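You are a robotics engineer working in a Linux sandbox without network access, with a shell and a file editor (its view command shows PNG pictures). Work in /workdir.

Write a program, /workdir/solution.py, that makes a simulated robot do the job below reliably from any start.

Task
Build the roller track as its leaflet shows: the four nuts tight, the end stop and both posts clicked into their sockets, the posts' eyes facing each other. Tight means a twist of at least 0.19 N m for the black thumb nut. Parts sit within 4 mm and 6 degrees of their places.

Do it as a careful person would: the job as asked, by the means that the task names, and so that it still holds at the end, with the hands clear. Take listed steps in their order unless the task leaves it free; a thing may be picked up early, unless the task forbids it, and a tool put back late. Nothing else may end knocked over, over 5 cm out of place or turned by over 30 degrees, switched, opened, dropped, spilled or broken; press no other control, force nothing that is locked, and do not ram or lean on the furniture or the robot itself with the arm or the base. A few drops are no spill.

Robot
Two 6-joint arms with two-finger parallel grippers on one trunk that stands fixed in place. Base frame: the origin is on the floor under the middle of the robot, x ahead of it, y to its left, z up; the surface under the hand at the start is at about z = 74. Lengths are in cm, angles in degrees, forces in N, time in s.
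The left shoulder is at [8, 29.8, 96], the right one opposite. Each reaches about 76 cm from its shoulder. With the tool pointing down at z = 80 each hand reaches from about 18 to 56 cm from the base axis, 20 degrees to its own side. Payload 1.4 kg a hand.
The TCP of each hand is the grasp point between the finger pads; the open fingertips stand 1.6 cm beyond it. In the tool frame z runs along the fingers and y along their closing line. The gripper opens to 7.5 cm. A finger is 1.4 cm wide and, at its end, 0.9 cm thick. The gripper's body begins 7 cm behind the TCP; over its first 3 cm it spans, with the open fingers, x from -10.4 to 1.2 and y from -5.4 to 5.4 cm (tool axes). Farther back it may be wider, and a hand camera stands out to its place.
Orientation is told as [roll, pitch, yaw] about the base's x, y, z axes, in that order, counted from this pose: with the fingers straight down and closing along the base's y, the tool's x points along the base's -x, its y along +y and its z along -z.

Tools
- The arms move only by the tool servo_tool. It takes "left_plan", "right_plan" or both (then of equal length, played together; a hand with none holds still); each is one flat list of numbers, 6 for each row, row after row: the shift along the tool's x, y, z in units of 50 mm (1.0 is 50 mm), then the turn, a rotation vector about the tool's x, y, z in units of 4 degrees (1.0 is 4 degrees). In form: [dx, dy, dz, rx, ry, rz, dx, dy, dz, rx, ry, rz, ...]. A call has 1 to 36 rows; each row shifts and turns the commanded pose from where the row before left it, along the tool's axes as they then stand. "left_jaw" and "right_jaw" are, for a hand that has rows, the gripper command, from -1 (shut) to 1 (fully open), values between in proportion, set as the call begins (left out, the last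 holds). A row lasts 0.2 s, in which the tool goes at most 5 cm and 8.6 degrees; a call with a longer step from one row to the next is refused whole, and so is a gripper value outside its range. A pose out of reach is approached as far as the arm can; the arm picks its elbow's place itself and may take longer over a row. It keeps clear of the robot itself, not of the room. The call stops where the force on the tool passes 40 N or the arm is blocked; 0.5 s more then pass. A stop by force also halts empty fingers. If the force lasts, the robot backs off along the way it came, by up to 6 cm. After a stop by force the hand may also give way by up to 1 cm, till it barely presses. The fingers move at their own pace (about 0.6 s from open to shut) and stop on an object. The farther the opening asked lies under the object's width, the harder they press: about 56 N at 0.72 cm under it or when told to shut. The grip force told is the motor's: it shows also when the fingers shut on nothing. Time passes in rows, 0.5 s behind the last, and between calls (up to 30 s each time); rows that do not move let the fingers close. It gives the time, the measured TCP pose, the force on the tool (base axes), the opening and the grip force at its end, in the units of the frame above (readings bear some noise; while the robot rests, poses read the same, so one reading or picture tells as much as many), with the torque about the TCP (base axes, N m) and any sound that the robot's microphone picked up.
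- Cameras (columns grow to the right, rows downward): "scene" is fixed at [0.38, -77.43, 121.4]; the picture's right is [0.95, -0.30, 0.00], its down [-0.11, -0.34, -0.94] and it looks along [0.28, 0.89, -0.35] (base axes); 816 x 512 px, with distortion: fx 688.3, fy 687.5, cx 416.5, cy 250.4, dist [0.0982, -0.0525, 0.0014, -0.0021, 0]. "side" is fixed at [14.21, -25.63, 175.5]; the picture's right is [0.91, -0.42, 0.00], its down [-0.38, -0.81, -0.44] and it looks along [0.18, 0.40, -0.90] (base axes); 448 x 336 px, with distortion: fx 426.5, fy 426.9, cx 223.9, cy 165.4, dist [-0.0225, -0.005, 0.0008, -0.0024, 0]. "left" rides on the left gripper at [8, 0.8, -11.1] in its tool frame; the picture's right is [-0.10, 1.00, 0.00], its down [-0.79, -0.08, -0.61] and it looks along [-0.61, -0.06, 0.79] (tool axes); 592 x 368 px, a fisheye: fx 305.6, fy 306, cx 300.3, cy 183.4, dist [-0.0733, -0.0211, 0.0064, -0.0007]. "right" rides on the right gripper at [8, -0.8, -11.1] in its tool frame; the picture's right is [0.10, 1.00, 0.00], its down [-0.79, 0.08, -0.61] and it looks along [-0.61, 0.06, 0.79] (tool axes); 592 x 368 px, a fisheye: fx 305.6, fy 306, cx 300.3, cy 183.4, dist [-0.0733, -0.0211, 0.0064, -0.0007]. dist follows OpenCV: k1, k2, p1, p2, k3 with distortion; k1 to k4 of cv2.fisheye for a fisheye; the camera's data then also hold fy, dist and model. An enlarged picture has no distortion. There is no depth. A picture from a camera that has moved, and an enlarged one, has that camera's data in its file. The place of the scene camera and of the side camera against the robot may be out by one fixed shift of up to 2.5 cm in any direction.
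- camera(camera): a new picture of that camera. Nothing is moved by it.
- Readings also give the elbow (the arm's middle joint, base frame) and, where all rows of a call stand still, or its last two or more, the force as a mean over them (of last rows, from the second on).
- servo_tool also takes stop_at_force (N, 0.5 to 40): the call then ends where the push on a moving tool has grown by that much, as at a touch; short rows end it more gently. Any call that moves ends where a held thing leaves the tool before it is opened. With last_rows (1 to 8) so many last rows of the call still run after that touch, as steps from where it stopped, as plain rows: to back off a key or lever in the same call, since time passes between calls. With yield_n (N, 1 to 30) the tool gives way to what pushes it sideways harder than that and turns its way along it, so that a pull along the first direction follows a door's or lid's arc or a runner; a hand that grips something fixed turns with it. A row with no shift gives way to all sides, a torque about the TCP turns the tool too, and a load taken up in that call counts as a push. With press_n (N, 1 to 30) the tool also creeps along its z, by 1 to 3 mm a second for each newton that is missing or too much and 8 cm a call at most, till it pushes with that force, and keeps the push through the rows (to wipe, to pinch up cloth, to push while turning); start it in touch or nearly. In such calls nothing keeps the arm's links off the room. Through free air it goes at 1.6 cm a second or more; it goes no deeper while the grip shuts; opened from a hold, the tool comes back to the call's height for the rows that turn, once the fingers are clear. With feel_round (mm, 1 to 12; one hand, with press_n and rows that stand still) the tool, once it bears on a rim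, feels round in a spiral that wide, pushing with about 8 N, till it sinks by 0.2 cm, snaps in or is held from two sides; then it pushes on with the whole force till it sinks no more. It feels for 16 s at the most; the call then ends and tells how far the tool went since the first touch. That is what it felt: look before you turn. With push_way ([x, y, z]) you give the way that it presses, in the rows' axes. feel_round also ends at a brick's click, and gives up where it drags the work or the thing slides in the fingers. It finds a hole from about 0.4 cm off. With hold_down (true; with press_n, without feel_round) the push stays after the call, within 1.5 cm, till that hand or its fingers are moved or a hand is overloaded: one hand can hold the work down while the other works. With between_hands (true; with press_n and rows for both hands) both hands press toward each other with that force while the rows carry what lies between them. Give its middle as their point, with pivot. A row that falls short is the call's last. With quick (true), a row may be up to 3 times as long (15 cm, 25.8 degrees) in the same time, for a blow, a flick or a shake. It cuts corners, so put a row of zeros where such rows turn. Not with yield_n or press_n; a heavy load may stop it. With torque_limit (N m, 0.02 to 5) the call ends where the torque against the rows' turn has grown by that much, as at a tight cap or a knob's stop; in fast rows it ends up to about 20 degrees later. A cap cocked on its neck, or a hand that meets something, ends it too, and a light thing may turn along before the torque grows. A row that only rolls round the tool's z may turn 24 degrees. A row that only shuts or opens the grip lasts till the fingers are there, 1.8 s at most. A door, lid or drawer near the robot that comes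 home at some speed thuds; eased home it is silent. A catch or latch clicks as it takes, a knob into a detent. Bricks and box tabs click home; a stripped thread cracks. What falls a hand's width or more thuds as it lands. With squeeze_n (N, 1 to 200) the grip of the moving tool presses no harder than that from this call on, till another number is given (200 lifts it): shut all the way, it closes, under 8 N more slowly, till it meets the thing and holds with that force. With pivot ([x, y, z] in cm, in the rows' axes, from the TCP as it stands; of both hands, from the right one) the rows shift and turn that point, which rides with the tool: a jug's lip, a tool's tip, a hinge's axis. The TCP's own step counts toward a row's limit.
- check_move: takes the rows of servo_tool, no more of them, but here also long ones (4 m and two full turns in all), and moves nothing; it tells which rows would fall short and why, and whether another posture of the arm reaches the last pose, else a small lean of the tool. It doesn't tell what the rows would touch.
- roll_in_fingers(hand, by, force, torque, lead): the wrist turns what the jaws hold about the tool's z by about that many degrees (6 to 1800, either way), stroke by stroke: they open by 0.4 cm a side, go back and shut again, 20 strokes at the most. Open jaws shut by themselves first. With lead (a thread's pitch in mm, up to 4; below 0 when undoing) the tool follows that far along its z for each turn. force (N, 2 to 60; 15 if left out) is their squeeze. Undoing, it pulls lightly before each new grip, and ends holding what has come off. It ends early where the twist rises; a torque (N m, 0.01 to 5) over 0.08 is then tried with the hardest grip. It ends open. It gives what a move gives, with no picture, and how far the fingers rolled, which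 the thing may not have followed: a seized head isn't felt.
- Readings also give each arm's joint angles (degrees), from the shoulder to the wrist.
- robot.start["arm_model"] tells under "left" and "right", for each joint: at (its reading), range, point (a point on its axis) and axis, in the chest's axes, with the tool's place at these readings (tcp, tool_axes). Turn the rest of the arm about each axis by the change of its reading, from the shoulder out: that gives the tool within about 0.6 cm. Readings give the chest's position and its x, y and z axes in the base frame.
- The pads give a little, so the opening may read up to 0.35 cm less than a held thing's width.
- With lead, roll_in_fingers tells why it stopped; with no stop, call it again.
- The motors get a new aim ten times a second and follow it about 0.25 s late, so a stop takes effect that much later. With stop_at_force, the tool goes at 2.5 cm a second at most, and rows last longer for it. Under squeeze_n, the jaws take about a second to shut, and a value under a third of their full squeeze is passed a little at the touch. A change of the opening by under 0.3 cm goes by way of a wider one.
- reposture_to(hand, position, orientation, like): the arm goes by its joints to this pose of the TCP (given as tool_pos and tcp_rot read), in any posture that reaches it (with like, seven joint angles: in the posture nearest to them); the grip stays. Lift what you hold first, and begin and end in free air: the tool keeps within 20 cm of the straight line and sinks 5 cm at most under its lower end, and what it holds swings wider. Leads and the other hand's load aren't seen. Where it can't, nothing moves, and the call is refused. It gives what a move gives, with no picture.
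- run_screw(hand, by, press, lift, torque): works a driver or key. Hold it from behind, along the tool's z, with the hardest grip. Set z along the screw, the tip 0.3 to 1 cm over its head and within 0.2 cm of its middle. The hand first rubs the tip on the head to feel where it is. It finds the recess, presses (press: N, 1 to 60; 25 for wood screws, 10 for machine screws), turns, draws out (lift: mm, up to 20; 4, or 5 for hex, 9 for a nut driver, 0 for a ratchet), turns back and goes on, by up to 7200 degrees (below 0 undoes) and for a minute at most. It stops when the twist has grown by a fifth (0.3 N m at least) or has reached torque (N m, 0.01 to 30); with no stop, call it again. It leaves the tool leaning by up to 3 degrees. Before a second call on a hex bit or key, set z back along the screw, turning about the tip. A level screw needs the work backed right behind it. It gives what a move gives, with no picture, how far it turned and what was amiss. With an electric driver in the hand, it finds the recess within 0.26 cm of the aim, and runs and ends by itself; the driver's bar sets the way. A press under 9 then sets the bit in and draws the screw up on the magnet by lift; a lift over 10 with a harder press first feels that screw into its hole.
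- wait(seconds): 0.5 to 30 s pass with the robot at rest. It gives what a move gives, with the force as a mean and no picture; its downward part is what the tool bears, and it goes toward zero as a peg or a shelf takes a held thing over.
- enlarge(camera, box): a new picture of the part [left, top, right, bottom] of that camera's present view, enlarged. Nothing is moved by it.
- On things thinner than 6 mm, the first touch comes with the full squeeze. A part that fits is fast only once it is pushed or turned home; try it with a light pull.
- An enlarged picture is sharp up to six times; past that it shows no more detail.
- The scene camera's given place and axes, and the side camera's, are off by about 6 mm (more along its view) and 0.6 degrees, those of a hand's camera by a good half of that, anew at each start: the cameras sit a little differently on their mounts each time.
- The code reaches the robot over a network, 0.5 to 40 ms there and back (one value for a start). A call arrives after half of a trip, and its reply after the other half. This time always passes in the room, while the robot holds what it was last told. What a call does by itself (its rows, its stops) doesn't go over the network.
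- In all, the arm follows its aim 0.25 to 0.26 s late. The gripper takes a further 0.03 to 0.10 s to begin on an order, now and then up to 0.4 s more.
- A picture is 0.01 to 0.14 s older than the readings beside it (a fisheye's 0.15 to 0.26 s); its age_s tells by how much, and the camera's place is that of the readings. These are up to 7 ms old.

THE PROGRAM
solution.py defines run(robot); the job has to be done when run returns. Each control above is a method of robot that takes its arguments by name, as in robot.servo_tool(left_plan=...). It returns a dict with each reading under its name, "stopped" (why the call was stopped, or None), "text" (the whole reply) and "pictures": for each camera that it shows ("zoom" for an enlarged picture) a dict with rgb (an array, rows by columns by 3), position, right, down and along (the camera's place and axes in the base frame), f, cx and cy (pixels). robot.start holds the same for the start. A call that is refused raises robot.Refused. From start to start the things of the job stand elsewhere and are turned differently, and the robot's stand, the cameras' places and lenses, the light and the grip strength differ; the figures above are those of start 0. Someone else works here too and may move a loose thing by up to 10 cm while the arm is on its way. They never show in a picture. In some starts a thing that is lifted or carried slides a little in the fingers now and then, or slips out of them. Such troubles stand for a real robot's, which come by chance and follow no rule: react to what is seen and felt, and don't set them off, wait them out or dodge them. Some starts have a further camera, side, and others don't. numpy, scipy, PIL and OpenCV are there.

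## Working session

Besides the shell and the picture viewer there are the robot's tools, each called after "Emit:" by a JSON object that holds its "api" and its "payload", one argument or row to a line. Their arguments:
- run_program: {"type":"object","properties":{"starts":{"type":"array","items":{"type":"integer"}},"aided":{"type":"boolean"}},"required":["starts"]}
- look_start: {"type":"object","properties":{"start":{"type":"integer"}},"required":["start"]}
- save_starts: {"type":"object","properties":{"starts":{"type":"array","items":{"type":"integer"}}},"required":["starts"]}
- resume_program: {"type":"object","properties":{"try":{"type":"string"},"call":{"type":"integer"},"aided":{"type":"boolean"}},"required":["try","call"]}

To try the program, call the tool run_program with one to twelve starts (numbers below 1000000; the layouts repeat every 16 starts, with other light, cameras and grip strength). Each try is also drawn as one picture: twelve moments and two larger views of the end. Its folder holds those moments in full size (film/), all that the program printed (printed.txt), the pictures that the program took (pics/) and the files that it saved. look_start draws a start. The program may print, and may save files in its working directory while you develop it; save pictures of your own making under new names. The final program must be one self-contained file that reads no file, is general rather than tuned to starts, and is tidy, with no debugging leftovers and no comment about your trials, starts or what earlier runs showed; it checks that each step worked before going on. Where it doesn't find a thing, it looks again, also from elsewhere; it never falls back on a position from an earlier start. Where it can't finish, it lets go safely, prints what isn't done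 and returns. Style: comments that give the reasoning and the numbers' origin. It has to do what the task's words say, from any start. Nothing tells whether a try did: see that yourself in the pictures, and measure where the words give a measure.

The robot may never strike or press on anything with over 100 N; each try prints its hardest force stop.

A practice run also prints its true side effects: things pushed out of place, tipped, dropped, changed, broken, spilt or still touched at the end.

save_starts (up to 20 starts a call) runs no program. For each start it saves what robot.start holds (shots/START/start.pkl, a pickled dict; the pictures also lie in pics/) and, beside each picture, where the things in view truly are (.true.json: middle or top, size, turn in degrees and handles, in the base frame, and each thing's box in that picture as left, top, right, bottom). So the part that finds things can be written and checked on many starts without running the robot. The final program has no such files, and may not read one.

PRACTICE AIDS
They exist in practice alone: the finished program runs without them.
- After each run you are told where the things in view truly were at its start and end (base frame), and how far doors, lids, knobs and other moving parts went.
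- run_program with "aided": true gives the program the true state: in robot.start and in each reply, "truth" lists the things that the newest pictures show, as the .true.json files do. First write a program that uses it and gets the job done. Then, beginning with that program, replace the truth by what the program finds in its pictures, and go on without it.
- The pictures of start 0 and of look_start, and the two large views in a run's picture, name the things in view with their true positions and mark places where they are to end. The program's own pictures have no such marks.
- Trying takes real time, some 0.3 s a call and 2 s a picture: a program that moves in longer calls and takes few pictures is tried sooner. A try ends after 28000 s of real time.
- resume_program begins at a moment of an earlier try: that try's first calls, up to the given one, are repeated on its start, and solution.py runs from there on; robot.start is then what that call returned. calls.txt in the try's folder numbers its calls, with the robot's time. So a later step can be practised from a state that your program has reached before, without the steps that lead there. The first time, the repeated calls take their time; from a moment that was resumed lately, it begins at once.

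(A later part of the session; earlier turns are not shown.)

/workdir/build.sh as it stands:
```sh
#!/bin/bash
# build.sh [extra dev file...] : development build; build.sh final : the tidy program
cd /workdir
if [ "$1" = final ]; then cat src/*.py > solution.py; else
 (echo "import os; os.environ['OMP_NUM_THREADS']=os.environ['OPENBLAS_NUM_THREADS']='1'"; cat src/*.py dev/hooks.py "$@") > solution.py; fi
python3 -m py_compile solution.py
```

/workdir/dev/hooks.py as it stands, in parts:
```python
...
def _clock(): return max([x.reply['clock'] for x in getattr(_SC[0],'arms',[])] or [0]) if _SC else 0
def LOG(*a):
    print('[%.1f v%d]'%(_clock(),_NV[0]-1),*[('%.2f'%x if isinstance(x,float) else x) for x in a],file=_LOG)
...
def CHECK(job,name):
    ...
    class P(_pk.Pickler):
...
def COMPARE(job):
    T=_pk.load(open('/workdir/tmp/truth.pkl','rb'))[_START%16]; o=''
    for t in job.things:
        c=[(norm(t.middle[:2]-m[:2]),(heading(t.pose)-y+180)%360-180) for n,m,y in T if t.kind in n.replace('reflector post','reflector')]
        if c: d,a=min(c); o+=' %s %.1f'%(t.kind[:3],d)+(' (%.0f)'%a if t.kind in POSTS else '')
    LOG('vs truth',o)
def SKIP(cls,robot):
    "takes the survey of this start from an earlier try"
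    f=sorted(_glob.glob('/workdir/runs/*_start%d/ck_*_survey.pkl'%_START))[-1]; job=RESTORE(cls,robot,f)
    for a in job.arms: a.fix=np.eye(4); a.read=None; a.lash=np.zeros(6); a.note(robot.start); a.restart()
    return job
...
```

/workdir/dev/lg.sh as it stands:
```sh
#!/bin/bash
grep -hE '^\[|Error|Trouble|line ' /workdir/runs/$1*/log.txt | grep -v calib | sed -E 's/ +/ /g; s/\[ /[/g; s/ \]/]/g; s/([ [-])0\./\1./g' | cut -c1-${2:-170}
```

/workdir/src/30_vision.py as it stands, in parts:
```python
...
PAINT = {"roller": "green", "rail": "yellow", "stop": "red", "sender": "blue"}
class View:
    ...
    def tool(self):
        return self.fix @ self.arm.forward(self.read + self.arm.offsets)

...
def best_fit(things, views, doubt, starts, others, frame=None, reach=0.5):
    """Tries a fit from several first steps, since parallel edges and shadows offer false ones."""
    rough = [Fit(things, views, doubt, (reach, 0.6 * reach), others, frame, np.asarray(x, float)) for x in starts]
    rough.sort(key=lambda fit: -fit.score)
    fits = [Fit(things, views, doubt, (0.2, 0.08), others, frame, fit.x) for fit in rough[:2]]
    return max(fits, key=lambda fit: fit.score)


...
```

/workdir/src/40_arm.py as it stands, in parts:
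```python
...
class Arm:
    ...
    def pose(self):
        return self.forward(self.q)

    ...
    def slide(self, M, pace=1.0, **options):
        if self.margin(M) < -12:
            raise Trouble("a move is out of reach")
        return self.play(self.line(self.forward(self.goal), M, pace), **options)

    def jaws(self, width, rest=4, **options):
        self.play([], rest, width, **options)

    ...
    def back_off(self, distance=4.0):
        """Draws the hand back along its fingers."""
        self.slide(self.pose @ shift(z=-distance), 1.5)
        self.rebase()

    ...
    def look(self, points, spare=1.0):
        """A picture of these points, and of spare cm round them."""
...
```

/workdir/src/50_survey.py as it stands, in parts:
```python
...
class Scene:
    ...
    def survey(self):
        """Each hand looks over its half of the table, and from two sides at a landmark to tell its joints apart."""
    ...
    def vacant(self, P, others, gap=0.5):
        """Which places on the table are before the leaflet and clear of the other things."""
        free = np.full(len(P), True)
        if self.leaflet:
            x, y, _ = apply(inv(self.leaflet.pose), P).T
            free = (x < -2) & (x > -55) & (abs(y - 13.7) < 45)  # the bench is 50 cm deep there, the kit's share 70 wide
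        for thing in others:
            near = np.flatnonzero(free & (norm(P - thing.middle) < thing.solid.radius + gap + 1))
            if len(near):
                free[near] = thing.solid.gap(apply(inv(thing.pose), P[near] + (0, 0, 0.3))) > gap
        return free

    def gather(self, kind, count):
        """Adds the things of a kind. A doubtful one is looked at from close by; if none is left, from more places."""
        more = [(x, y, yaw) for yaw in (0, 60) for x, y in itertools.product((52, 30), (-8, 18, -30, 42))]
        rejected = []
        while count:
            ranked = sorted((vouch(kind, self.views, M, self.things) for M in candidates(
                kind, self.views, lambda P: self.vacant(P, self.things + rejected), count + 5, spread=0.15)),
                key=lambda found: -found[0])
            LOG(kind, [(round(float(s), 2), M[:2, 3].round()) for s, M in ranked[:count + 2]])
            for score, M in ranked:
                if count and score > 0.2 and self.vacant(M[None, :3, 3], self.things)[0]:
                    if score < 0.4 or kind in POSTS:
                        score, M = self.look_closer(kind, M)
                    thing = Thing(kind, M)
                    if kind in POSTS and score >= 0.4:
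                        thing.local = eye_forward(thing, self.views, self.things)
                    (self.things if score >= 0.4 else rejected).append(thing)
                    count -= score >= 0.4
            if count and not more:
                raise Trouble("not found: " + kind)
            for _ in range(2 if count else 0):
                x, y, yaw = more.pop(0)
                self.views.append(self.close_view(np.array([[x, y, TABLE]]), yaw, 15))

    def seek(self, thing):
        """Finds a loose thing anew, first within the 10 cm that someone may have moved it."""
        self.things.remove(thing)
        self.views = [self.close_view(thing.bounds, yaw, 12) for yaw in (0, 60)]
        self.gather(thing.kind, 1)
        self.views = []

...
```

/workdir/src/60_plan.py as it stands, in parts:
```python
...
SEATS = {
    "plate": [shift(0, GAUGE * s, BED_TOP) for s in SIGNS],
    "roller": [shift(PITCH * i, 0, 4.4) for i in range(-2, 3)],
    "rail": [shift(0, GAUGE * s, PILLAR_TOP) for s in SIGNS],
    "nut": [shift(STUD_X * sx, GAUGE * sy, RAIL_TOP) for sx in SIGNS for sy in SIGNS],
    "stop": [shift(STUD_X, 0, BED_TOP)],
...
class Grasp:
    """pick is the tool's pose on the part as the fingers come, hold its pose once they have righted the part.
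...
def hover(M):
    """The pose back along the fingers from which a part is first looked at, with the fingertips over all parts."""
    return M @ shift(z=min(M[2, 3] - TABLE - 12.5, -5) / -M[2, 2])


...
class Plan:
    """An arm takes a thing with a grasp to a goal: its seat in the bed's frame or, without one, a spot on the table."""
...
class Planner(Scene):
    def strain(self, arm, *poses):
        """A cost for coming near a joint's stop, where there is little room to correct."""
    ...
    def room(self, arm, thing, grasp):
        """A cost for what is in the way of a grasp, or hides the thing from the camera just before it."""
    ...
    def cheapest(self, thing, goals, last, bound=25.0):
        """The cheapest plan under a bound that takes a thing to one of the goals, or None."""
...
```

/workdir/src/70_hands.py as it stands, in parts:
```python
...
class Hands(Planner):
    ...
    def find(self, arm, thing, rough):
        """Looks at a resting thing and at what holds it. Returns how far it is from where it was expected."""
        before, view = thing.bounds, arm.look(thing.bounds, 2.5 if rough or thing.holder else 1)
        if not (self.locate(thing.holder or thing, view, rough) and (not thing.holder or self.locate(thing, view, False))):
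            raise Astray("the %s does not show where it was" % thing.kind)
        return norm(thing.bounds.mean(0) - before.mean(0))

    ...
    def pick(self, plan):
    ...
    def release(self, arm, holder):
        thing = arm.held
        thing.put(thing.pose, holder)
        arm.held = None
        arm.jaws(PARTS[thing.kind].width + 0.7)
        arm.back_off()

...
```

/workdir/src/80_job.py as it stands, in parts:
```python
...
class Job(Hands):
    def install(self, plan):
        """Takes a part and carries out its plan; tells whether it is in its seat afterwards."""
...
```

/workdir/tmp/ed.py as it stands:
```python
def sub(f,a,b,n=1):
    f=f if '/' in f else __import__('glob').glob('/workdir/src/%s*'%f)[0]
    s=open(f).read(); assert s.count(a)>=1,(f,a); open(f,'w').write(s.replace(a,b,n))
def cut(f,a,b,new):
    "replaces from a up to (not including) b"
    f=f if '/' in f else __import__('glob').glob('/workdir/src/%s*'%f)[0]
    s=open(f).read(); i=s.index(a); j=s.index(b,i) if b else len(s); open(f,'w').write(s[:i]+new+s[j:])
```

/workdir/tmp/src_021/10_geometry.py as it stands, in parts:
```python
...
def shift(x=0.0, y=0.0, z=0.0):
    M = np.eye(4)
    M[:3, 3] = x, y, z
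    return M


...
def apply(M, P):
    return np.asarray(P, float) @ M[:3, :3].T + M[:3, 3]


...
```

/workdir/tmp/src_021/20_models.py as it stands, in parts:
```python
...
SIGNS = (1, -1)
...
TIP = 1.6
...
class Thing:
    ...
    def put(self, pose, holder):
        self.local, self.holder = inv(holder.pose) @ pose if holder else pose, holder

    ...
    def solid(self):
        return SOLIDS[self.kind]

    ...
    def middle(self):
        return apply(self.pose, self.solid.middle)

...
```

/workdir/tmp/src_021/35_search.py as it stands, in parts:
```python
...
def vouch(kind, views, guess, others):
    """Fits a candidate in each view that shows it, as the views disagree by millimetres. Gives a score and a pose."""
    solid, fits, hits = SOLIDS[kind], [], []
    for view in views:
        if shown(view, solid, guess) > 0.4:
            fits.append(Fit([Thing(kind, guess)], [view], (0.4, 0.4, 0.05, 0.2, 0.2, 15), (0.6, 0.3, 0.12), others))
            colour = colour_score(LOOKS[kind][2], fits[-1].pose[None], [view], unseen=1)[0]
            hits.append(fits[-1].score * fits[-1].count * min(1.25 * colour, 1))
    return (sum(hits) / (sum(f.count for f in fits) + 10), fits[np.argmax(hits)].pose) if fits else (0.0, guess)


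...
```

View /workdir/tmp/m.png

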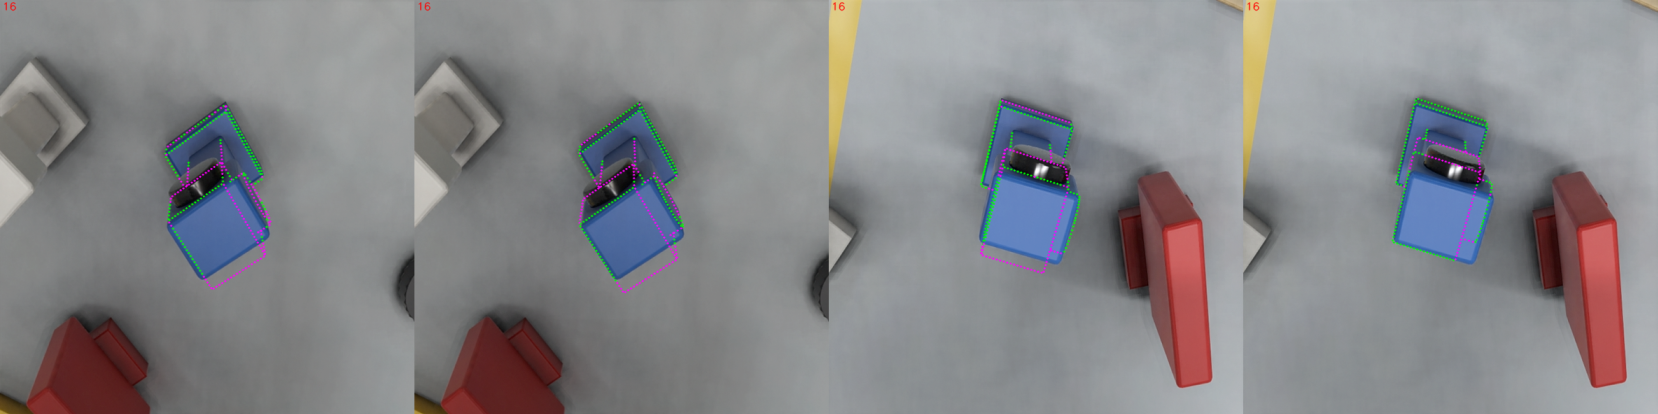

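```bash
cd /workdir && PYTHONPATH=tmp python3 - <<'E'
from ed import *
sub('35',"hits.append(fits[-1].score * fits[-1].count * min(1.25 * colour, 1))","hits.append(fits[-1].score * fits[-1].count * min((2 if kind in PAINT else 1.25) * colour, 1))")
cut('50',"        for thing in others:\n            near = np.flatnonzero(free","    def gather","""        for thing in others:
            sides = ConvexHull(apply(thing.pose, thing.solid.corners)[:, :2]).equations
            free &= (P[:, :2] @ sides[:, :2].T + sides[:, 2]).max(1) > gap
        return free

""")
E
cat > dev/e15.py <<'E'
def run(robot):
    try:
        if _START in (38,41) or _START>43: job=Job(robot); job.survey(); COMPARE(job); CHECK(job,'survey')
        else: job=SKIP(Job,robot)
        t0=_clock()
        rails=sorted((t for t in job.things if t.kind=='rail'),key=lambda t:t.middle[0]); rail=rails[0]
        spots=job.spots(rail,SEATS['rail'][0]); plan=job.cheapest(rail,spots,False)
        if plan: LOG('relay',plan.cost,plan.goal[:2,3],plan.grasp.roll); job.install(plan)
        for roll,off,pit in ((16,0,0),(20,0,0),(20,9.5,-26),(24,0,0),(24,6,-18),(20,6,-34),(28,0,0),(16,9.5,-34),(24,9.5,0)):
            if _clock()>t0+260: break
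            ways=[]
            for arm,yaw,s,so,sp in itertools.product(job.arms,(0,180),SIGNS,SIGNS,(1,0.5)):
                g=Grasp('rail',yaw,off*so,pit*sp,roll*s,0,False); M=rail.pose@g.pick; c=job.strain(arm,M,hover(M))+2*(1-sp)
                if c<3: ways.append((c+job.room(arm,rail,g),arm,g,pit*sp))
            c,arm,g,p=min(ways,key=first,default=(np.inf,0,0,0))
            if c>5: LOG('TRIAL',roll,off,pit,'none'); continue
            plan=Plan(c,rail,arm,g,None); P0=rail.pose; M=P0@g.pick
            try:
                job.pick(plan); w=arm.width; M=arm.pose
                arm.slide(shift(z=4)@M,4); arm.slide(M,4); v=arm.look(rail.bounds,.8)
                f=best_fit([rail],[v],(.4,.2,.5,15,4,.5),[(0,0,z,r,0,0) for z in(0,.4) for r in(0,-roll/2,roll/2,-roll,roll)],job.things,v.tool@shift(z=TIP))
                LOG('TRIAL',roll,off,p,'held',w,arm.width,f.x,f.score)
                arm.slide(shift(z=-2.35)@M); job.release(arm,None); rail.put(P0,None); job.find(arm,rail,True)
            except Trouble as e:
                LOG('TRIAL',roll,off,p,'FAILED',e); arm.held=None; rail.put(P0,None); arm.jaws(3); arm.back_off(); job.seek(rail); rail=job.things[-1]
    except Exception: LOG(_tb.format_exc())
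E
./build.sh dev/e15.py
```

```text
(no output)
```

Emit:
{"api": "run_program", "payload": {
  "starts": [38,41,44,45,46,47,34,35,40]
}}

```text
start 38: the program ran to its end; ended at 380 s after 211 calls; force stops 50, the hardest at 69 N; side effects: none; picture: runs/026_start38/film.png
truly, at the start (base frame, cm): track bed middle [34.1, 14.6, 77.9], turned -91.0 degrees; notched side plate middle [49.3, 18.7, 77.1], turned -100.0 degrees; guide rail middle [52.4, -9.0, 74.6], turned -90.0 degrees; notched side plate middle [54.5, 17.8, 77.1], turned -100.0 degrees; guide rail middle [58.1, -9.3, 74.6], turned -89.0 degrees; track roller middle [29.3, -3.7, 76.0], turned -97.0 degrees; track roller middle [28.9, -7.2, 76.0], turned -97.0 degrees; track roller middle [28.4, -10.8, 76.0], turned -97.0 degrees; track roller middle [28.0, -14.4, 76.0], turned -97.0 degrees; track roller middle [27.6, -18.0, 76.0], turned -97.0 degrees; black thumb nut middle [50.4, -24.8, 74.7], turned -98.0 degrees; black thumb nut middle [48.1, -2.0, 74.7], turned 89.0 degrees; black thumb nut middle [39.9, -5.0, 74.7], turned -19.0 degrees; black thumb nut middle [40.7, -25.6, 74.7], turned -154.0 degrees; light sender middle [40.3, -13.7, 78.2], turned 154.0 degrees; reflector post middle [42.2, -18.9, 78.2], turned 72.0 degrees
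truly, at the end (base frame, cm): track bed middle [34.1, 14.6, 77.9], turned -91.0 degrees; notched side plate middle [49.3, 18.7, 77.1], turned -100.0 degrees; guide rail middle [45.0, 34.0, 74.6], turned 1.0 degrees; notched side plate middle [54.5, 17.8, 77.1], turned -100.0 degrees; guide rail middle [58.1, -9.3, 74.6], turned -89.0 degrees; track roller middle [29.3, -3.7, 76.0], turned -97.0 degrees; track roller middle [28.9, -7.2, 76.0], turned -97.0 degrees; track roller middle [28.4, -10.8, 76.0], turned -97.0 degrees; track roller middle [28.0, -14.4, 76.0], turned -97.0 degrees; track roller middle [27.6, -18.0, 76.0], turned -97.0 degrees; black thumb nut middle [50.4, -24.8, 74.7], turned -98.0 degrees; black thumb nut middle [48.1, -2.0, 74.7], turned 89.0 degrees; black thumb nut middle [39.9, -5.0, 74.7], turned -19.0 degrees; black thumb nut middle [40.7, -25.6, 74.7], turned -154.0 degrees; light sender middle [40.3, -13.7, 78.2], turned 154.0 degrees; reflector post middle [42.2, -18.9, 78.2], turned 72.0 degrees

start 41: the program ran to its end; ended at 298 s after 147 calls; force stops 3, the hardest at 52 N; side effects: none; picture: runs/026_start41/film.png
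truly, at the start (base frame, cm): track bed middle [37.8, 10.5, 77.9], turned -96.0 degrees; notched side plate middle [50.8, 20.1, 77.1], turned -88.0 degrees; guide rail middle [57.8, -12.7, 74.6], turned -93.0 degrees; notched side plate middle [56.0, 20.3, 77.1], turned -88.0 degrees; guide rail middle [61.9, -16.6, 74.6], turned -89.0 degrees; track roller middle [34.9, -9.6, 76.0], turned -91.0 degrees; track roller middle [34.9, -13.2, 76.0], turned -91.0 degrees; track roller middle [34.8, -16.8, 76.0], turned -91.0 degrees; track roller middle [34.7, -20.4, 76.0], turned -91.0 degrees; track roller middle [34.6, -24.0, 76.0], turned -91.0 degrees; black thumb nut middle [54.9, 3.3, 74.7], turned 102.0 degrees; black thumb nut middle [50.5, -4.2, 74.7], turned 51.0 degrees; black thumb nut middle [27.2, -8.2, 74.7], turned -177.0 degrees; black thumb nut middle [57.7, -31.7, 74.7], turned 152.0 degrees; light sender middle [44.2, -22.6, 78.2], turned 92.0 degrees; reflector post middle [48.7, -28.5, 78.2], turned -112.0 degrees
truly, at the end (base frame, cm): track bed middle [37.8, 10.5, 77.9], turned -96.0 degrees; notched side plate middle [50.8, 20.1, 77.1], turned -88.0 degrees; guide rail middle [58.7, -12.8, 74.8], turned -90.0 degrees; notched side plate middle [56.0, 20.3, 77.1], turned -88.0 degrees; guide rail middle [61.9, -16.6, 74.6], turned -89.0 degrees; track roller middle [34.9, -9.6, 76.0], turned -91.0 degrees; track roller middle [34.9, -13.2, 76.0], turned -91.0 degrees; track roller middle [34.8, -16.8, 76.0], turned -91.0 degrees; track roller middle [34.7, -20.4, 76.0], turned -91.0 degrees; track roller middle [34.6, -24.0, 76.0], turned -91.0 degrees; black thumb nut middle [54.9, 3.3, 74.7], turned 102.0 degrees; black thumb nut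 middle [50.5, -4.2, 74.7], turned 51.0 degrees; black thumb nut middle [27.2, -8.2, 74.7], turned -177.0 degrees; black thumb nut middle [57.7, -31.7, 74.7], turned 152.0 degrees; light sender middle [44.2, -22.6, 78.2], turned 92.0 degrees; reflector post middle [48.7, -28.5, 78.2], turned -112.0 degrees

start 44: the program ran to its end; ended at 388 s after 223 calls; force stops 58, the hardest at 68 N; side effects: none; picture: runs/026_start44/film.png
truly, at the start (base frame, cm): track bed middle [32.6, 13.9, 77.9], turned -88.0 degrees; notched side plate middle [48.6, 20.2, 77.1], turned -72.0 degrees; guide rail middle [52.9, -6.2, 74.6], turned -88.0 degrees; notched side plate middle [53.5, 21.8, 77.1], turned -72.0 degrees; guide rail middle [57.6, -15.3, 74.6], turned -93.0 degrees; track roller middle [27.9, -3.7, 76.0], turned -88.0 degrees; track roller middle [28.1, -7.3, 76.0], turned -88.0 degrees; track roller middle [28.2, -10.9, 76.0], turned -88.0 degrees; track roller middle [28.3, -14.5, 76.0], turned -88.0 degrees; track roller middle [28.4, -18.1, 76.0], turned -88.0 degrees; black thumb nut middle [47.4, -11.1, 74.7], turned -150.0 degrees; black thumb nut middle [36.7, -12.3, 74.7], turned -108.0 degrees; black thumb nut middle [45.3, 5.6, 74.7], turned -164.0 degrees; black thumb nut middle [42.5, -22.5, 74.7], turned -87.0 degrees; light sender middle [48.2, -6.1, 78.2], turned -102.0 degrees; reflector post middle [42.1, -7.2, 78.2], turned 137.0 degrees
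truly, at the end (base frame, cm): track bed middle [32.6, 13.9, 77.9], turned -88.0 degrees; notched side plate middle [48.6, 20.2, 77.1], turned -72.0 degrees; guide rail middle [44.5, 33.5, 74.6], turned 25.0 degrees; notched side plate middle [53.5, 21.8, 77.1], turned -72.0 degrees; guide rail middle [57.6, -15.3, 74.6], turned -93.0 degrees; track roller middle [27.9, -3.7, 76.0], turned -88.0 degrees; track roller middle [28.1, -7.3, 76.0], turned -88.0 degrees; track roller middle [28.2, -10.9, 76.0], turned -88.0 degrees; track roller middle [28.3, -14.5, 76.0], turned -88.0 degrees; track roller middle [28.4, -18.1, 76.0], turned -88.0 degrees; black thumb nut middle [47.4, -11.1, 74.7], turned -150.0 degrees; black thumb nut middle [36.7, -12.3, 74.7], turned -108.0 degrees; black thumb nut middle [45.3, 5.6, 74.7], turned -164.0 degrees; black thumb nut middle [42.5, -22.5, 74.7], turned -87.0 degrees; light sender middle [48.2, -6.1, 78.2], turned -102.0 degrees; reflector post middle [42.1, -7.2, 78.2], turned 137.0 degrees

start 45: the program ran to its end; ended at 328 s after 156 calls; force stops 0; side effects: none; picture: runs/026_start45/film.png
truly, at the start (base frame, cm): track bed middle [30.4, 8.3, 77.9], turned -90.0 degrees; notched side plate middle [42.0, 17.1, 77.1], turned -91.0 degrees; guide rail middle [52.2, -17.0, 74.6], turned -83.0 degrees; notched side plate middle [47.2, 17.0, 77.1], turned -91.0 degrees; guide rail middle [57.8, -13.9, 74.6], turned -90.0 degrees; track roller middle [28.2, -9.7, 76.0], turned -90.0 degrees; track roller middle [28.2, -13.3, 76.0], turned -90.0 degrees; track roller middle [28.2, -16.9, 76.0], turned -90.0 degrees; track roller middle [28.2, -20.5, 76.0], turned -90.0 degrees;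 track roller middle [28.2, -24.1, 76.0], turned -90.0 degrees; black thumb nut middle [55.9, 6.8, 74.7], turned -2.0 degrees; black thumb nut middle [38.8, -7.8, 74.7], turned 50.0 degrees; black thumb nut middle [44.2, -28.9, 74.7], turned 64.0 degrees; black thumb nut middle [27.2, -29.7, 74.7], turned 50.0 degrees; light sender middle [55.6, 14.1, 78.2], turned 48.0 degrees; reflector post middle [37.3, -29.0, 78.2], turned 59.0 degrees
truly, at the end (base frame, cm): track bed middle [30.4, 8.3, 77.9], turned -90.0 degrees; notched side plate middle [42.0, 17.1, 77.1], turned -91.0 degrees; guide rail middle [56.1, -11.5, 74.6], turned -70.0 degrees; notched side plate middle [47.2, 17.0, 77.1], turned -91.0 degrees; guide rail middle [59.7, -13.6, 74.6], turned -77.0 degrees; track roller middle [28.2, -9.7, 76.0], turned -90.0 degrees; track roller middle [28.2, -13.3, 76.0], turned -90.0 degrees; track roller middle [28.2, -16.9, 76.0], turned -90.0 degrees; track roller middle [28.2, -20.5, 76.0], turned -90.0 degrees; track roller middle [28.2, -24.1, 76.0], turned -90.0 degrees; black thumb nut middle [55.9, 6.8, 74.7], turned -2.0 degrees; black thumb nut middle [38.8, -7.8, 74.7], turned 50.0 degrees; black thumb nut middle [44.2, -28.9, 74.7], turned 64.0 degrees; black thumb nut middle [27.2, -29.7, 74.7], turned 50.0 degrees; light sender middle [55.6, 14.1, 78.2], turned 48.0 degrees; reflector post middle [37.3, -29.0, 78.2], turned 59.0 degrees

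start 46: the program ran to its end; ended at 256 s after 127 calls; force stops 0; side effects: none; picture: runs/026_start46/film.png
truly, at the start (base frame, cm): track bed middle [43.9, 24.3, 77.9], turned -89.0 degrees; notched side plate middle [56.4, 27.2, 77.1], turned -94.0 degrees; guide rail middle [59.6, -3.0, 74.6], turned -90.0 degrees; notched side plate middle [61.5, 26.8, 77.1], turned -94.0 degrees; guide rail middle [66.0, -0.2, 74.6], turned -83.0 degrees; track roller middle [39.3, 6.5, 76.0], turned -90.0 degrees; track roller middle [39.3, 2.9, 76.0], turned -90.0 degrees; track roller middle [39.3, -0.7, 76.0], turned -90.0 degrees; track roller middle [39.3, -4.3, 76.0], turned -90.0 degrees; track roller middle [39.3, -7.9, 76.0], turned -90.0 degrees; black thumb nut middle [57.3, 13.1, 74.7], turned -77.0 degrees; black thumb nut middle [39.7, -13.6, 74.7], turned -155.0 degrees; black thumb nut middle [47.3, -11.8, 74.7], turned -28.0 degrees; black thumb nut middle [54.6, 5.4, 74.7], turned -145.0 degrees; light sender middle [66.9, 36.2, 78.2], turned -24.0 degrees; reflector post middle [47.1, -4.4, 78.2], turned -9.0 degrees
truly, at the end (base frame, cm): track bed middle [43.9, 24.3, 77.9], turned -89.0 degrees; notched side plate middle [56.4, 27.2, 77.1], turned -94.0 degrees; guide rail middle [52.9, 40.8, 74.6], turned -8.0 degrees; notched side plate middle [61.5, 26.8, 77.1], turned -94.0 degrees; guide rail middle [66.0, -0.2, 74.6], turned -83.0 degrees; track roller middle [39.3, 6.5, 76.0], turned -90.0 degrees; track roller middle [39.3, 2.9, 76.0], turned -90.0 degrees; track roller middle [39.3, -0.7, 76.0], turned -90.0 degrees; track roller middle [39.3, -4.3, 76.0], turned -90.0 degrees; track roller middle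 [39.3, -7.9, 76.0], turned -90.0 degrees; black thumb nut middle [57.3, 13.1, 74.7], turned -77.0 degrees; black thumb nut middle [39.7, -13.6, 74.7], turned -155.0 degrees; black thumb nut middle [47.3, -11.8, 74.7], turned -28.0 degrees; black thumb nut middle [54.6, 5.4, 74.7], turned -145.0 degrees; light sender middle [66.9, 36.2, 78.2], turned -24.0 degrees; reflector post middle [47.1, -4.4, 78.2], turned -9.0 degrees

start 47: the program ran to its end; ended at 121 s after 43 calls; force stops 0; side effects: none; picture: runs/026_start47/film.png
truly, at the start (base frame, cm): track bed middle [32.3, 15.2, 77.9], turned -100.0 degrees; notched side plate middle [46.2, 19.2, 77.1], turned -92.0 degrees; guide rail middle [52.7, -6.3, 74.6], turned -91.0 degrees; notched side plate middle [51.4, 19.0, 77.1], turned -92.0 degrees; guide rail middle [56.3, -5.0, 74.6], turned -91.0 degrees; track roller middle [31.7, -3.7, 76.0], turned -92.0 degrees; track roller middle [31.6, -7.3, 76.0], turned -92.0 degrees; track roller middle [31.5, -10.9, 76.0], turned -92.0 degrees; track roller middle [31.3, -14.4, 76.0], turned -92.0 degrees; track roller middle [31.2, -18.0, 76.0], turned -92.0 degrees; black thumb nut middle [48.3, 4.7, 74.7], turned -152.0 degrees; black thumb nut middle [42.8, -3.7, 74.7], turned 118.0 degrees; black thumb nut middle [46.0, -16.4, 74.7], turned 139.0 degrees; black thumb nut middle [35.5, -24.8, 74.7], turned -46.0 degrees; light sender middle [56.9, 10.5, 78.2], turned -100.0 degrees; reflector post middle [26.8, -24.1, 78.2], turned -86.0 degrees
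truly, at the end (base frame, cm): track bed middle [32.3, 15.2, 77.9], turned -100.0 degrees; notched side plate middle [46.2, 19.2, 77.1], turned -92.0 degrees; guide rail middle [52.7, -6.3, 74.6], turned -91.0 degrees; notched side plate middle [51.4, 19.0, 77.1], turned -92.0 degrees; guide rail middle [56.3, -5.0, 74.6], turned -91.0 degrees; track roller middle [31.7, -3.7, 76.0], turned -92.0 degrees; track roller middle [31.6, -7.3, 76.0], turned -92.0 degrees; track roller middle [31.5, -10.9, 76.0], turned -92.0 degrees; track roller middle [31.3, -14.4, 76.0], turned -92.0 degrees; track roller middle [31.2, -18.0, 76.0], turned -92.0 degrees; black thumb nut middle [48.3, 4.7, 74.7], turned -152.0 degrees; black thumb nut middle [42.8, -3.7, 74.7], turned 118.0 degrees; black thumb nut middle [46.0, -16.4, 74.7], turned 139.0 degrees; black thumb nut middle [35.5, -24.8, 74.7], turned -46.0 degrees; light sender middle [56.9, 10.5, 78.2], turned -100.0 degrees; reflector post middle [26.8, -24.1, 78.2], turned -86.0 degrees

start 34: the program ran to its end; ended at 275 s after 153 calls; force stops 4, the hardest at 50 N; side effects: none; picture: runs/026_start34/film.png
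truly, at the start (base frame, cm): track bed middle [33.9, 32.3, 77.9], turned -95.0 degrees; notched side plate middle [46.7, 31.0, 77.1], turned -90.0 degrees; guide rail middle [53.2, 2.1, 74.6], turned 93.0 degrees; notched side plate middle [51.9, 31.0, 77.1], turned -90.0 degrees; guide rail middle [58.2, 8.5, 74.6], turned -87.0 degrees; track roller middle [31.1, 12.6, 76.0], turned -91.0 degrees; track roller middle [31.1, 9.0, 76.0], turned -91.0 degrees; track roller middle [31.1, 5.4, 76.0], turned -91.0 degrees; track roller middle [31.0, 1.8, 76.0], turned -91.0 degrees; track roller middle [31.0, -1.8, 76.0], turned -91.0 degrees; black thumb nut middle [57.1, 28.2, 74.7], turned 37.0 degrees; black thumb nut middle [50.3, 44.9, 74.7], turned 158.0 degrees; black thumb nut middle [45.5, 4.1, 74.7], turned 36.0 degrees; black thumb nut middle [33.3, -7.6, 74.7], turned 103.0 degrees; light sender middle [56.7, 23.6, 78.2], turned 83.0 degrees; reflector post middle [42.4, 14.3, 78.2], turned -72.0 degrees
truly, at the end (base frame, cm): track bed middle [33.9, 32.3, 77.9], turned -95.0 degrees; notched side plate middle [46.7, 31.0, 77.1], turned -90.0 degrees; guide rail middle [47.4, -0.3, 74.6], turned 102.0 degrees; notched side plate middle [51.9, 31.0, 77.1], turned -90.0 degrees; guide rail middle [58.4, 8.6, 74.6], turned -86.0 degrees; track roller middle [32.0, 12.7, 76.0], turned -90.0 degrees; track roller middle [32.0, 9.0, 76.0], turned -90.0 degrees; track roller middle [32.0, 5.4, 76.0], turned -90.0 degrees; track roller middle [32.1, 1.8, 76.0], turned -90.0 degrees; track roller middle [31.9, -1.7, 76.0], turned -90.0 degrees; black thumb nut middle [57.1, 28.2, 74.7], turned 37.0 degrees; black thumb nut middle [50.3, 44.9, 74.7],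 turned 158.0 degrees; black thumb nut middle [48.5, 4.4, 74.7], turned -11.0 degrees; black thumb nut middle [33.3, -7.6, 74.7], turned 103.0 degrees; light sender middle [56.7, 23.6, 78.2], turned 83.0 degrees; reflector post middle [42.4, 14.3, 78.2], turned -72.0 degrees

start 35: the program ran to its end; ended at 269 s after 163 calls; force stops 0; side effects: none; picture: runs/026_start35/film.png
truly, at the start (base frame, cm): track bed middle [34.3, 36.5, 77.9], turned 91.0 degrees; notched side plate middle [50.2, 37.5, 77.1], turned -108.0 degrees; guide rail middle [50.5, -10.6, 74.6], turned -2.0 degrees; notched side plate middle [55.1, 35.9, 77.1], turned -108.0 degrees; guide rail middle [54.7, 6.8, 74.6], turned 120.0 degrees; track roller middle [29.8, 12.2, 76.0], turned -93.0 degrees; track roller middle [29.7, 8.6, 76.0], turned -93.0 degrees; track roller middle [29.5, 5.0, 76.0], turned -93.0 degrees; track roller middle [29.3, 1.4, 76.0], turned -93.0 degrees; track roller middle [29.2, -2.2, 76.0], turned -93.0 degrees; black thumb nut middle [58.4, 21.6, 74.7], turned 124.0 degrees; black thumb nut middle [20.4, 5.2, 74.7], turned -171.0 degrees; black thumb nut middle [22.4, 22.5, 74.7], turned -41.0 degrees; black thumb nut middle [22.5, -11.8, 74.7], turned -129.0 degrees; light sender middle [32.5, 19.0, 78.2], turned -160.0 degrees; reflector post middle [44.0, 20.0, 78.2], turned -4.0 degrees
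truly, at the end (base frame, cm): track bed middle [34.3, 36.5, 77.9], turned 91.0 degrees; notched side plate middle [50.2, 37.5, 77.1], turned -108.0 degrees; guide rail middle [49.8, 4.6, 74.6], turned 95.0 degrees; notched side plate middle [55.1, 35.9, 77.1], turned -108.0 degrees; guide rail middle [55.3, 7.1, 74.6], turned 115.0 degrees; track roller middle [29.8, 12.2, 76.0], turned -93.0 degrees; track roller middle [29.7, 8.6, 76.0], turned -93.0 degrees; track roller middle [29.5, 5.0, 76.0], turned -93.0 degrees; track roller middle [29.3, 1.4, 76.0], turned -93.0 degrees; track roller middle [29.2, -2.2, 76.0], turned -93.0 degrees; black thumb nut middle [58.4, 21.6, 74.7], turned 124.0 degrees; black thumb nut middle [20.4, 5.2, 74.7], turned -171.0 degrees; black thumb nut middle [22.4, 22.5, 74.7], turned -41.0 degrees; black thumb nut middle [22.5, -11.8, 74.7], turned -129.0 degrees; light sender middle [32.5, 19.0, 78.2], turned -160.0 degrees; reflector post middle [44.0, 20.0, 78.2], turned -4.0 degrees

start 40: the program ran to its end; ended at 26 s after 13 calls; force stops 0; side effects: none; picture: runs/026_start40/film.png
truly, at the start (base frame, cm): track bed middle [29.9, 24.7, 77.9], turned -88.0 degrees; notched side plate middle [42.4, 25.9, 77.1], turned -93.0 degrees; guide rail middle [46.3, 0.7, 74.6], turned -89.0 degrees; notched side plate middle [47.5, 25.6, 77.1], turned -93.0 degrees; guide rail middle [53.7, -0.8, 74.6], turned -92.0 degrees; track roller middle [22.7, 6.2, 76.0], turned -93.0 degrees; track roller middle [22.5, 2.6, 76.0], turned -93.0 degrees; track roller middle [22.3, -0.9, 76.0], turned -93.0 degrees; track roller middle [22.1, -4.5, 76.0], turned -93.0 degrees; track roller middle [21.9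, -8.1, 76.0], turned -93.0 degrees; black thumb nut middle [34.4, -11.3, 74.7], turned 138.0 degrees; black thumb nut middle [49.0, -17.6, 74.7], turned -68.0 degrees; black thumb nut middle [53.3, 26.2, 74.7], turned 145.0 degrees; black thumb nut middle [39.9, -1.7, 74.7], turned -27.0 degrees; light sender middle [33.9, -6.3, 78.2], turned -126.0 degrees; reflector post middle [33.6, 8.1, 78.2], turned 8.0 degrees
truly, at the end (base frame, cm): track bed middle [29.9, 24.7, 77.9], turned -88.0 degrees; notched side plate middle [42.4, 25.9, 77.1], turned -93.0 degrees; guide rail middle [46.5, 3.0, 74.6], turned -104.0 degrees; notched side plate middle [47.5, 25.6, 77.1], turned -93.0 degrees; guide rail middle [53.7, -0.8, 74.6], turned -92.0 degrees; track roller middle [22.7, 6.2, 76.0], turned -93.0 degrees; track roller middle [22.5, 2.6, 76.0], turned -93.0 degrees; track roller middle [22.3, -0.9, 76.0], turned -93.0 degrees; track roller middle [22.1, -4.5, 76.0], turned -93.0 degrees; track roller middle [21.9, -8.1, 76.0], turned -93.0 degrees; black thumb nut middle [34.4, -11.3, 74.7], turned 138.0 degrees; black thumb nut middle [49.0, -17.6, 74.7], turned -68.0 degrees; black thumb nut middle [53.3, 26.2, 74.7], turned 145.0 degrees; black thumb nut middle [39.9, -1.7, 74.7], turned -27.0 degrees; light sender middle [33.9, -6.3, 78.2], turned -126.0 degrees; reflector post middle [33.6, 8.1, 78.2], turned 8.0 degrees
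```

```bash
cd /workdir; for d in runs/026_*; do echo == $d; dev/lg.sh $(basename $d) 140 | grep -E "TRIAL|vs truth|relay|Trouble|Error|CHECK" | sed -E 's/^\[[0-9.]+ /[/'; done
```

```text
== runs/026_start34
[v-1] relay 2.04 [39. -2.] 4
[v7] TRIAL 16 0 0 held 1.52 1.52 [.02 -.03 .14 -.3 .95 .2] .91
[v10] TRIAL 20 0 0 FAILED the fingers shut to .0 cm on the rail
[v17] TRIAL 20 9.50 -26 held 1.51 1.51 [.12 -.02 -.16 1.02 .76 -.67] .72
[v18] TRIAL 24 0 0 none
[v20] TRIAL 24 6 -18 FAILED the fingers shut to .0 cm on the rail
[v24] TRIAL 20 6 -34 FAILED the rail does not show where it was
[v29] TRIAL 28 0 0 FAILED the fingers shut to .0 cm on the rail
[v33] TRIAL 16 9.50 -34 FAILED the rail does not show where it was
[v37] TRIAL 24 9.50 0 FAILED the fingers shut to .0 cm on the rail
== runs/026_start35
[v-1] relay .41 [41. 2.] 0
[v7] TRIAL 16 0 0 held 1.54 1.54 [.03 .01 .08 -3.94 .15 -.04] .87
[v12] TRIAL 20 0 0 held 1.50 1.50 [-.15 .03 .2 .11 .36 .03] .82
[v18] TRIAL 20 9.50 -26 held 1.47 1.47 [.15 .03 -.01 .06 .31 .01] .92
[v21] TRIAL 24 0 0 FAILED the fingers shut to .0 cm on the rail
[v25] TRIAL 24 6 -18 FAILED the fingers shut to .0 cm on the rail
[v31] TRIAL 20 6 -34 held 1.49 1.49 [-.11 . .14 -.13 .12 -.03] .82
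[v34] TRIAL 28 0 0 FAILED the fingers shut to .0 cm on the rail
[v40] TRIAL 16 9.50 -34 held 1.48 1.48 [-.03 .02 .04 -3.31 .1 2.36] .59
== runs/026_start38
[v17] vs truth bed .5 rac 17.9 pla .4 pla .4 rol .6 rol .6 rol .6 rol .7 rol .6 rai .4 rai .5 sen .3 (0) nut .4 nut .2 nut .5 nut .5 r
[v17] CHECK survey cpu 42
[v17] relay 2.15 [45. 34.] 0
[v23] TRIAL 16 0 0 FAILED the fingers shut to .0 cm on the rail
[v27] TRIAL 20 0 0 FAILED the fingers shut to .0 cm on the rail
[v32] TRIAL 20 9.50 -26 FAILED the fingers shut to .0 cm on the rail
[v36] TRIAL 24 0 0 FAILED the fingers shut to .0 cm on the rail
[v42] TRIAL 24 6 -18 FAILED the fingers shut to .0 cm on the rail
[v48] TRIAL 20 6 -34 held 1.48 1.48 [-.5 .03 .23 .92 -.29 -.6] .88
[v51] TRIAL 28 0 0 FAILED the fingers shut to .0 cm on the rail
[v55] TRIAL 16 9.50 -34 FAILED the fingers shut to .0 cm on the rail
== runs/026_start40
[v-1] relay 1.02 [47. 2.] 0
== runs/026_start41
[v17] vs truth bed .5 rac 18.9 pla .5 pla .5 rol .3 rol .4 rol .3 rol .3 rol .4 rai .5 rai .4 sen .4 (0) nut .4 nut .4 nut .4 nut .4 r
[v17] CHECK survey cpu 44
[v21] TRIAL 16 0 0 held 1.53 1.53 [-.03 .06 .01 -7.65 .17 .02] .79
[v24] TRIAL 20 0 0 FAILED the fingers shut to .0 cm on the rail
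[v27] TRIAL 20 9.50 -26 FAILED the rail cannot be taken as planned
[v30] TRIAL 24 0 0 FAILED the rail cannot be taken as planned
[v33] TRIAL 24 6 -18 FAILED the rail cannot be taken as planned
[v37] TRIAL 20 6 -34 FAILED the rail does not show where it was
[v40] TRIAL 28 0 0 FAILED the rail cannot be taken as planned
[v43] TRIAL 16 9.50 -34 FAILED the rail cannot be taken as planned
[v48] TRIAL 24 9.50 0 FAILED the fingers shut to 1.1 cm on the rail
== runs/026_start44
[v17] vs truth bed .4 rac 20.1 pla .4 pla .4 rol .3 rol .3 rol .3 rol .3 rol .3 rai .3 rai .2 sen .8 (1) nut .8 nut .5 nut .4 nut .8 r
[v17] CHECK survey cpu 40
[v17] relay 2.21 [45. 36.] 0
[v24] TRIAL 16 0 0 FAILED the fingers shut to .0 cm on the rail
[v28] TRIAL 20 0 0 FAILED the fingers shut to .0 cm on the rail
[v32] TRIAL 20 9.50 -26 FAILED the fingers shut to .0 cm on the rail
[v38] TRIAL 24 0 0 FAILED the fingers shut to .0 cm on the rail
[v42] TRIAL 24 6 -18 FAILED the fingers shut to .0 cm on the rail
[v46] TRIAL 20 6 -34 FAILED the fingers shut to .0 cm on the rail
[v51] TRIAL 28 0 0 FAILED the fingers shut to .0 cm on the rail
[v55] TRIAL 16 9.50 -34 FAILED the fingers shut to .0 cm on the rail
[v59] TRIAL 24 9.50 0 FAILED the fingers shut to .0 cm on the rail
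== runs/026_start45
[v17] vs truth bed .2 rac 16.9 pla .3 pla .3 rol .1 rol .1 rol .1 rol .1 rol .1 rai .3 rai .3 sen .3 (1) nut .3 nut .1 nut .1 nut .3 r
[v17] CHECK survey cpu 44
[v17] relay .38 [49. -14.] 0
[v22] TRIAL 16 0 0 FAILED the rail cannot be taken as planned
[v24] TRIAL 20 0 0 none
[v28] TRIAL 20 9.50 -26 held 1.48 1.44 [-.07 -.02 .13 2.39 1.58 -1.46] .69
[v29] TRIAL 24 0 0 none
[v31] TRIAL 24 6 -18 FAILED the fingers shut to .0 cm on the rail
[v35] TRIAL 20 6 -34 FAILED the rail does not show where it was
[v39] TRIAL 28 0 0 FAILED the fingers shut to .0 cm on the rail
[v43] TRIAL 16 9.50 -34 FAILED the rail does not show where it was
[v48] TRIAL 24 9.50 0 FAILED the fingers shut to .0 cm on the rail
== runs/026_start46
[v17] vs truth bed .1 rac 15.3 pla .1 pla .1 rol .2 rol .2 rol .2 rol .2 rol .2 rai .1 rai .1 sen .1 (2) nut .1 nut .1 nut .0 nut .0 r
[v17] CHECK survey cpu 48
[v17] relay 5.43 [53. 42.] 12
[v21] TRIAL 16 0 0 none
[v21] TRIAL 20 0 0 none
[v25] TRIAL 20 9.50 -26 held 1.54 1.54 [.78 .05 -.67 -.39 1.81 .66] .59
[v26] TRIAL 24 0 0 none
[v28] TRIAL 24 6 -18 FAILED the fingers shut to .0 cm on the rail
[v34] TRIAL 20 6 -34 held 1.53 1.53 [.34 .03 -.2 .01 .14 -.03] .77
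[v35] TRIAL 28 0 0 none
[v39] TRIAL 16 9.50 -34 held 1.53 1.53 [-.79 . .47 -.4 -.39 .14] .92
[v40] TRIAL 24 9.50 0 none
== runs/026_start47
[v17] vs truth bed .4 rac 16.9 pla .4 pla .4 rol .3 rol .3 rol .4 rol .4 rol .4 rai .5 rai .4 sen .5 (0) nut .4 nut .5 nut .5 nut .4 r
[v17] CHECK survey cpu 39
[v17] relay 4.38 [47. 36.] 4
 raise Trouble("the %s cannot be taken as planned" % thing.kind)
<run_path>.Trouble: the rail cannot be taken as planned
```

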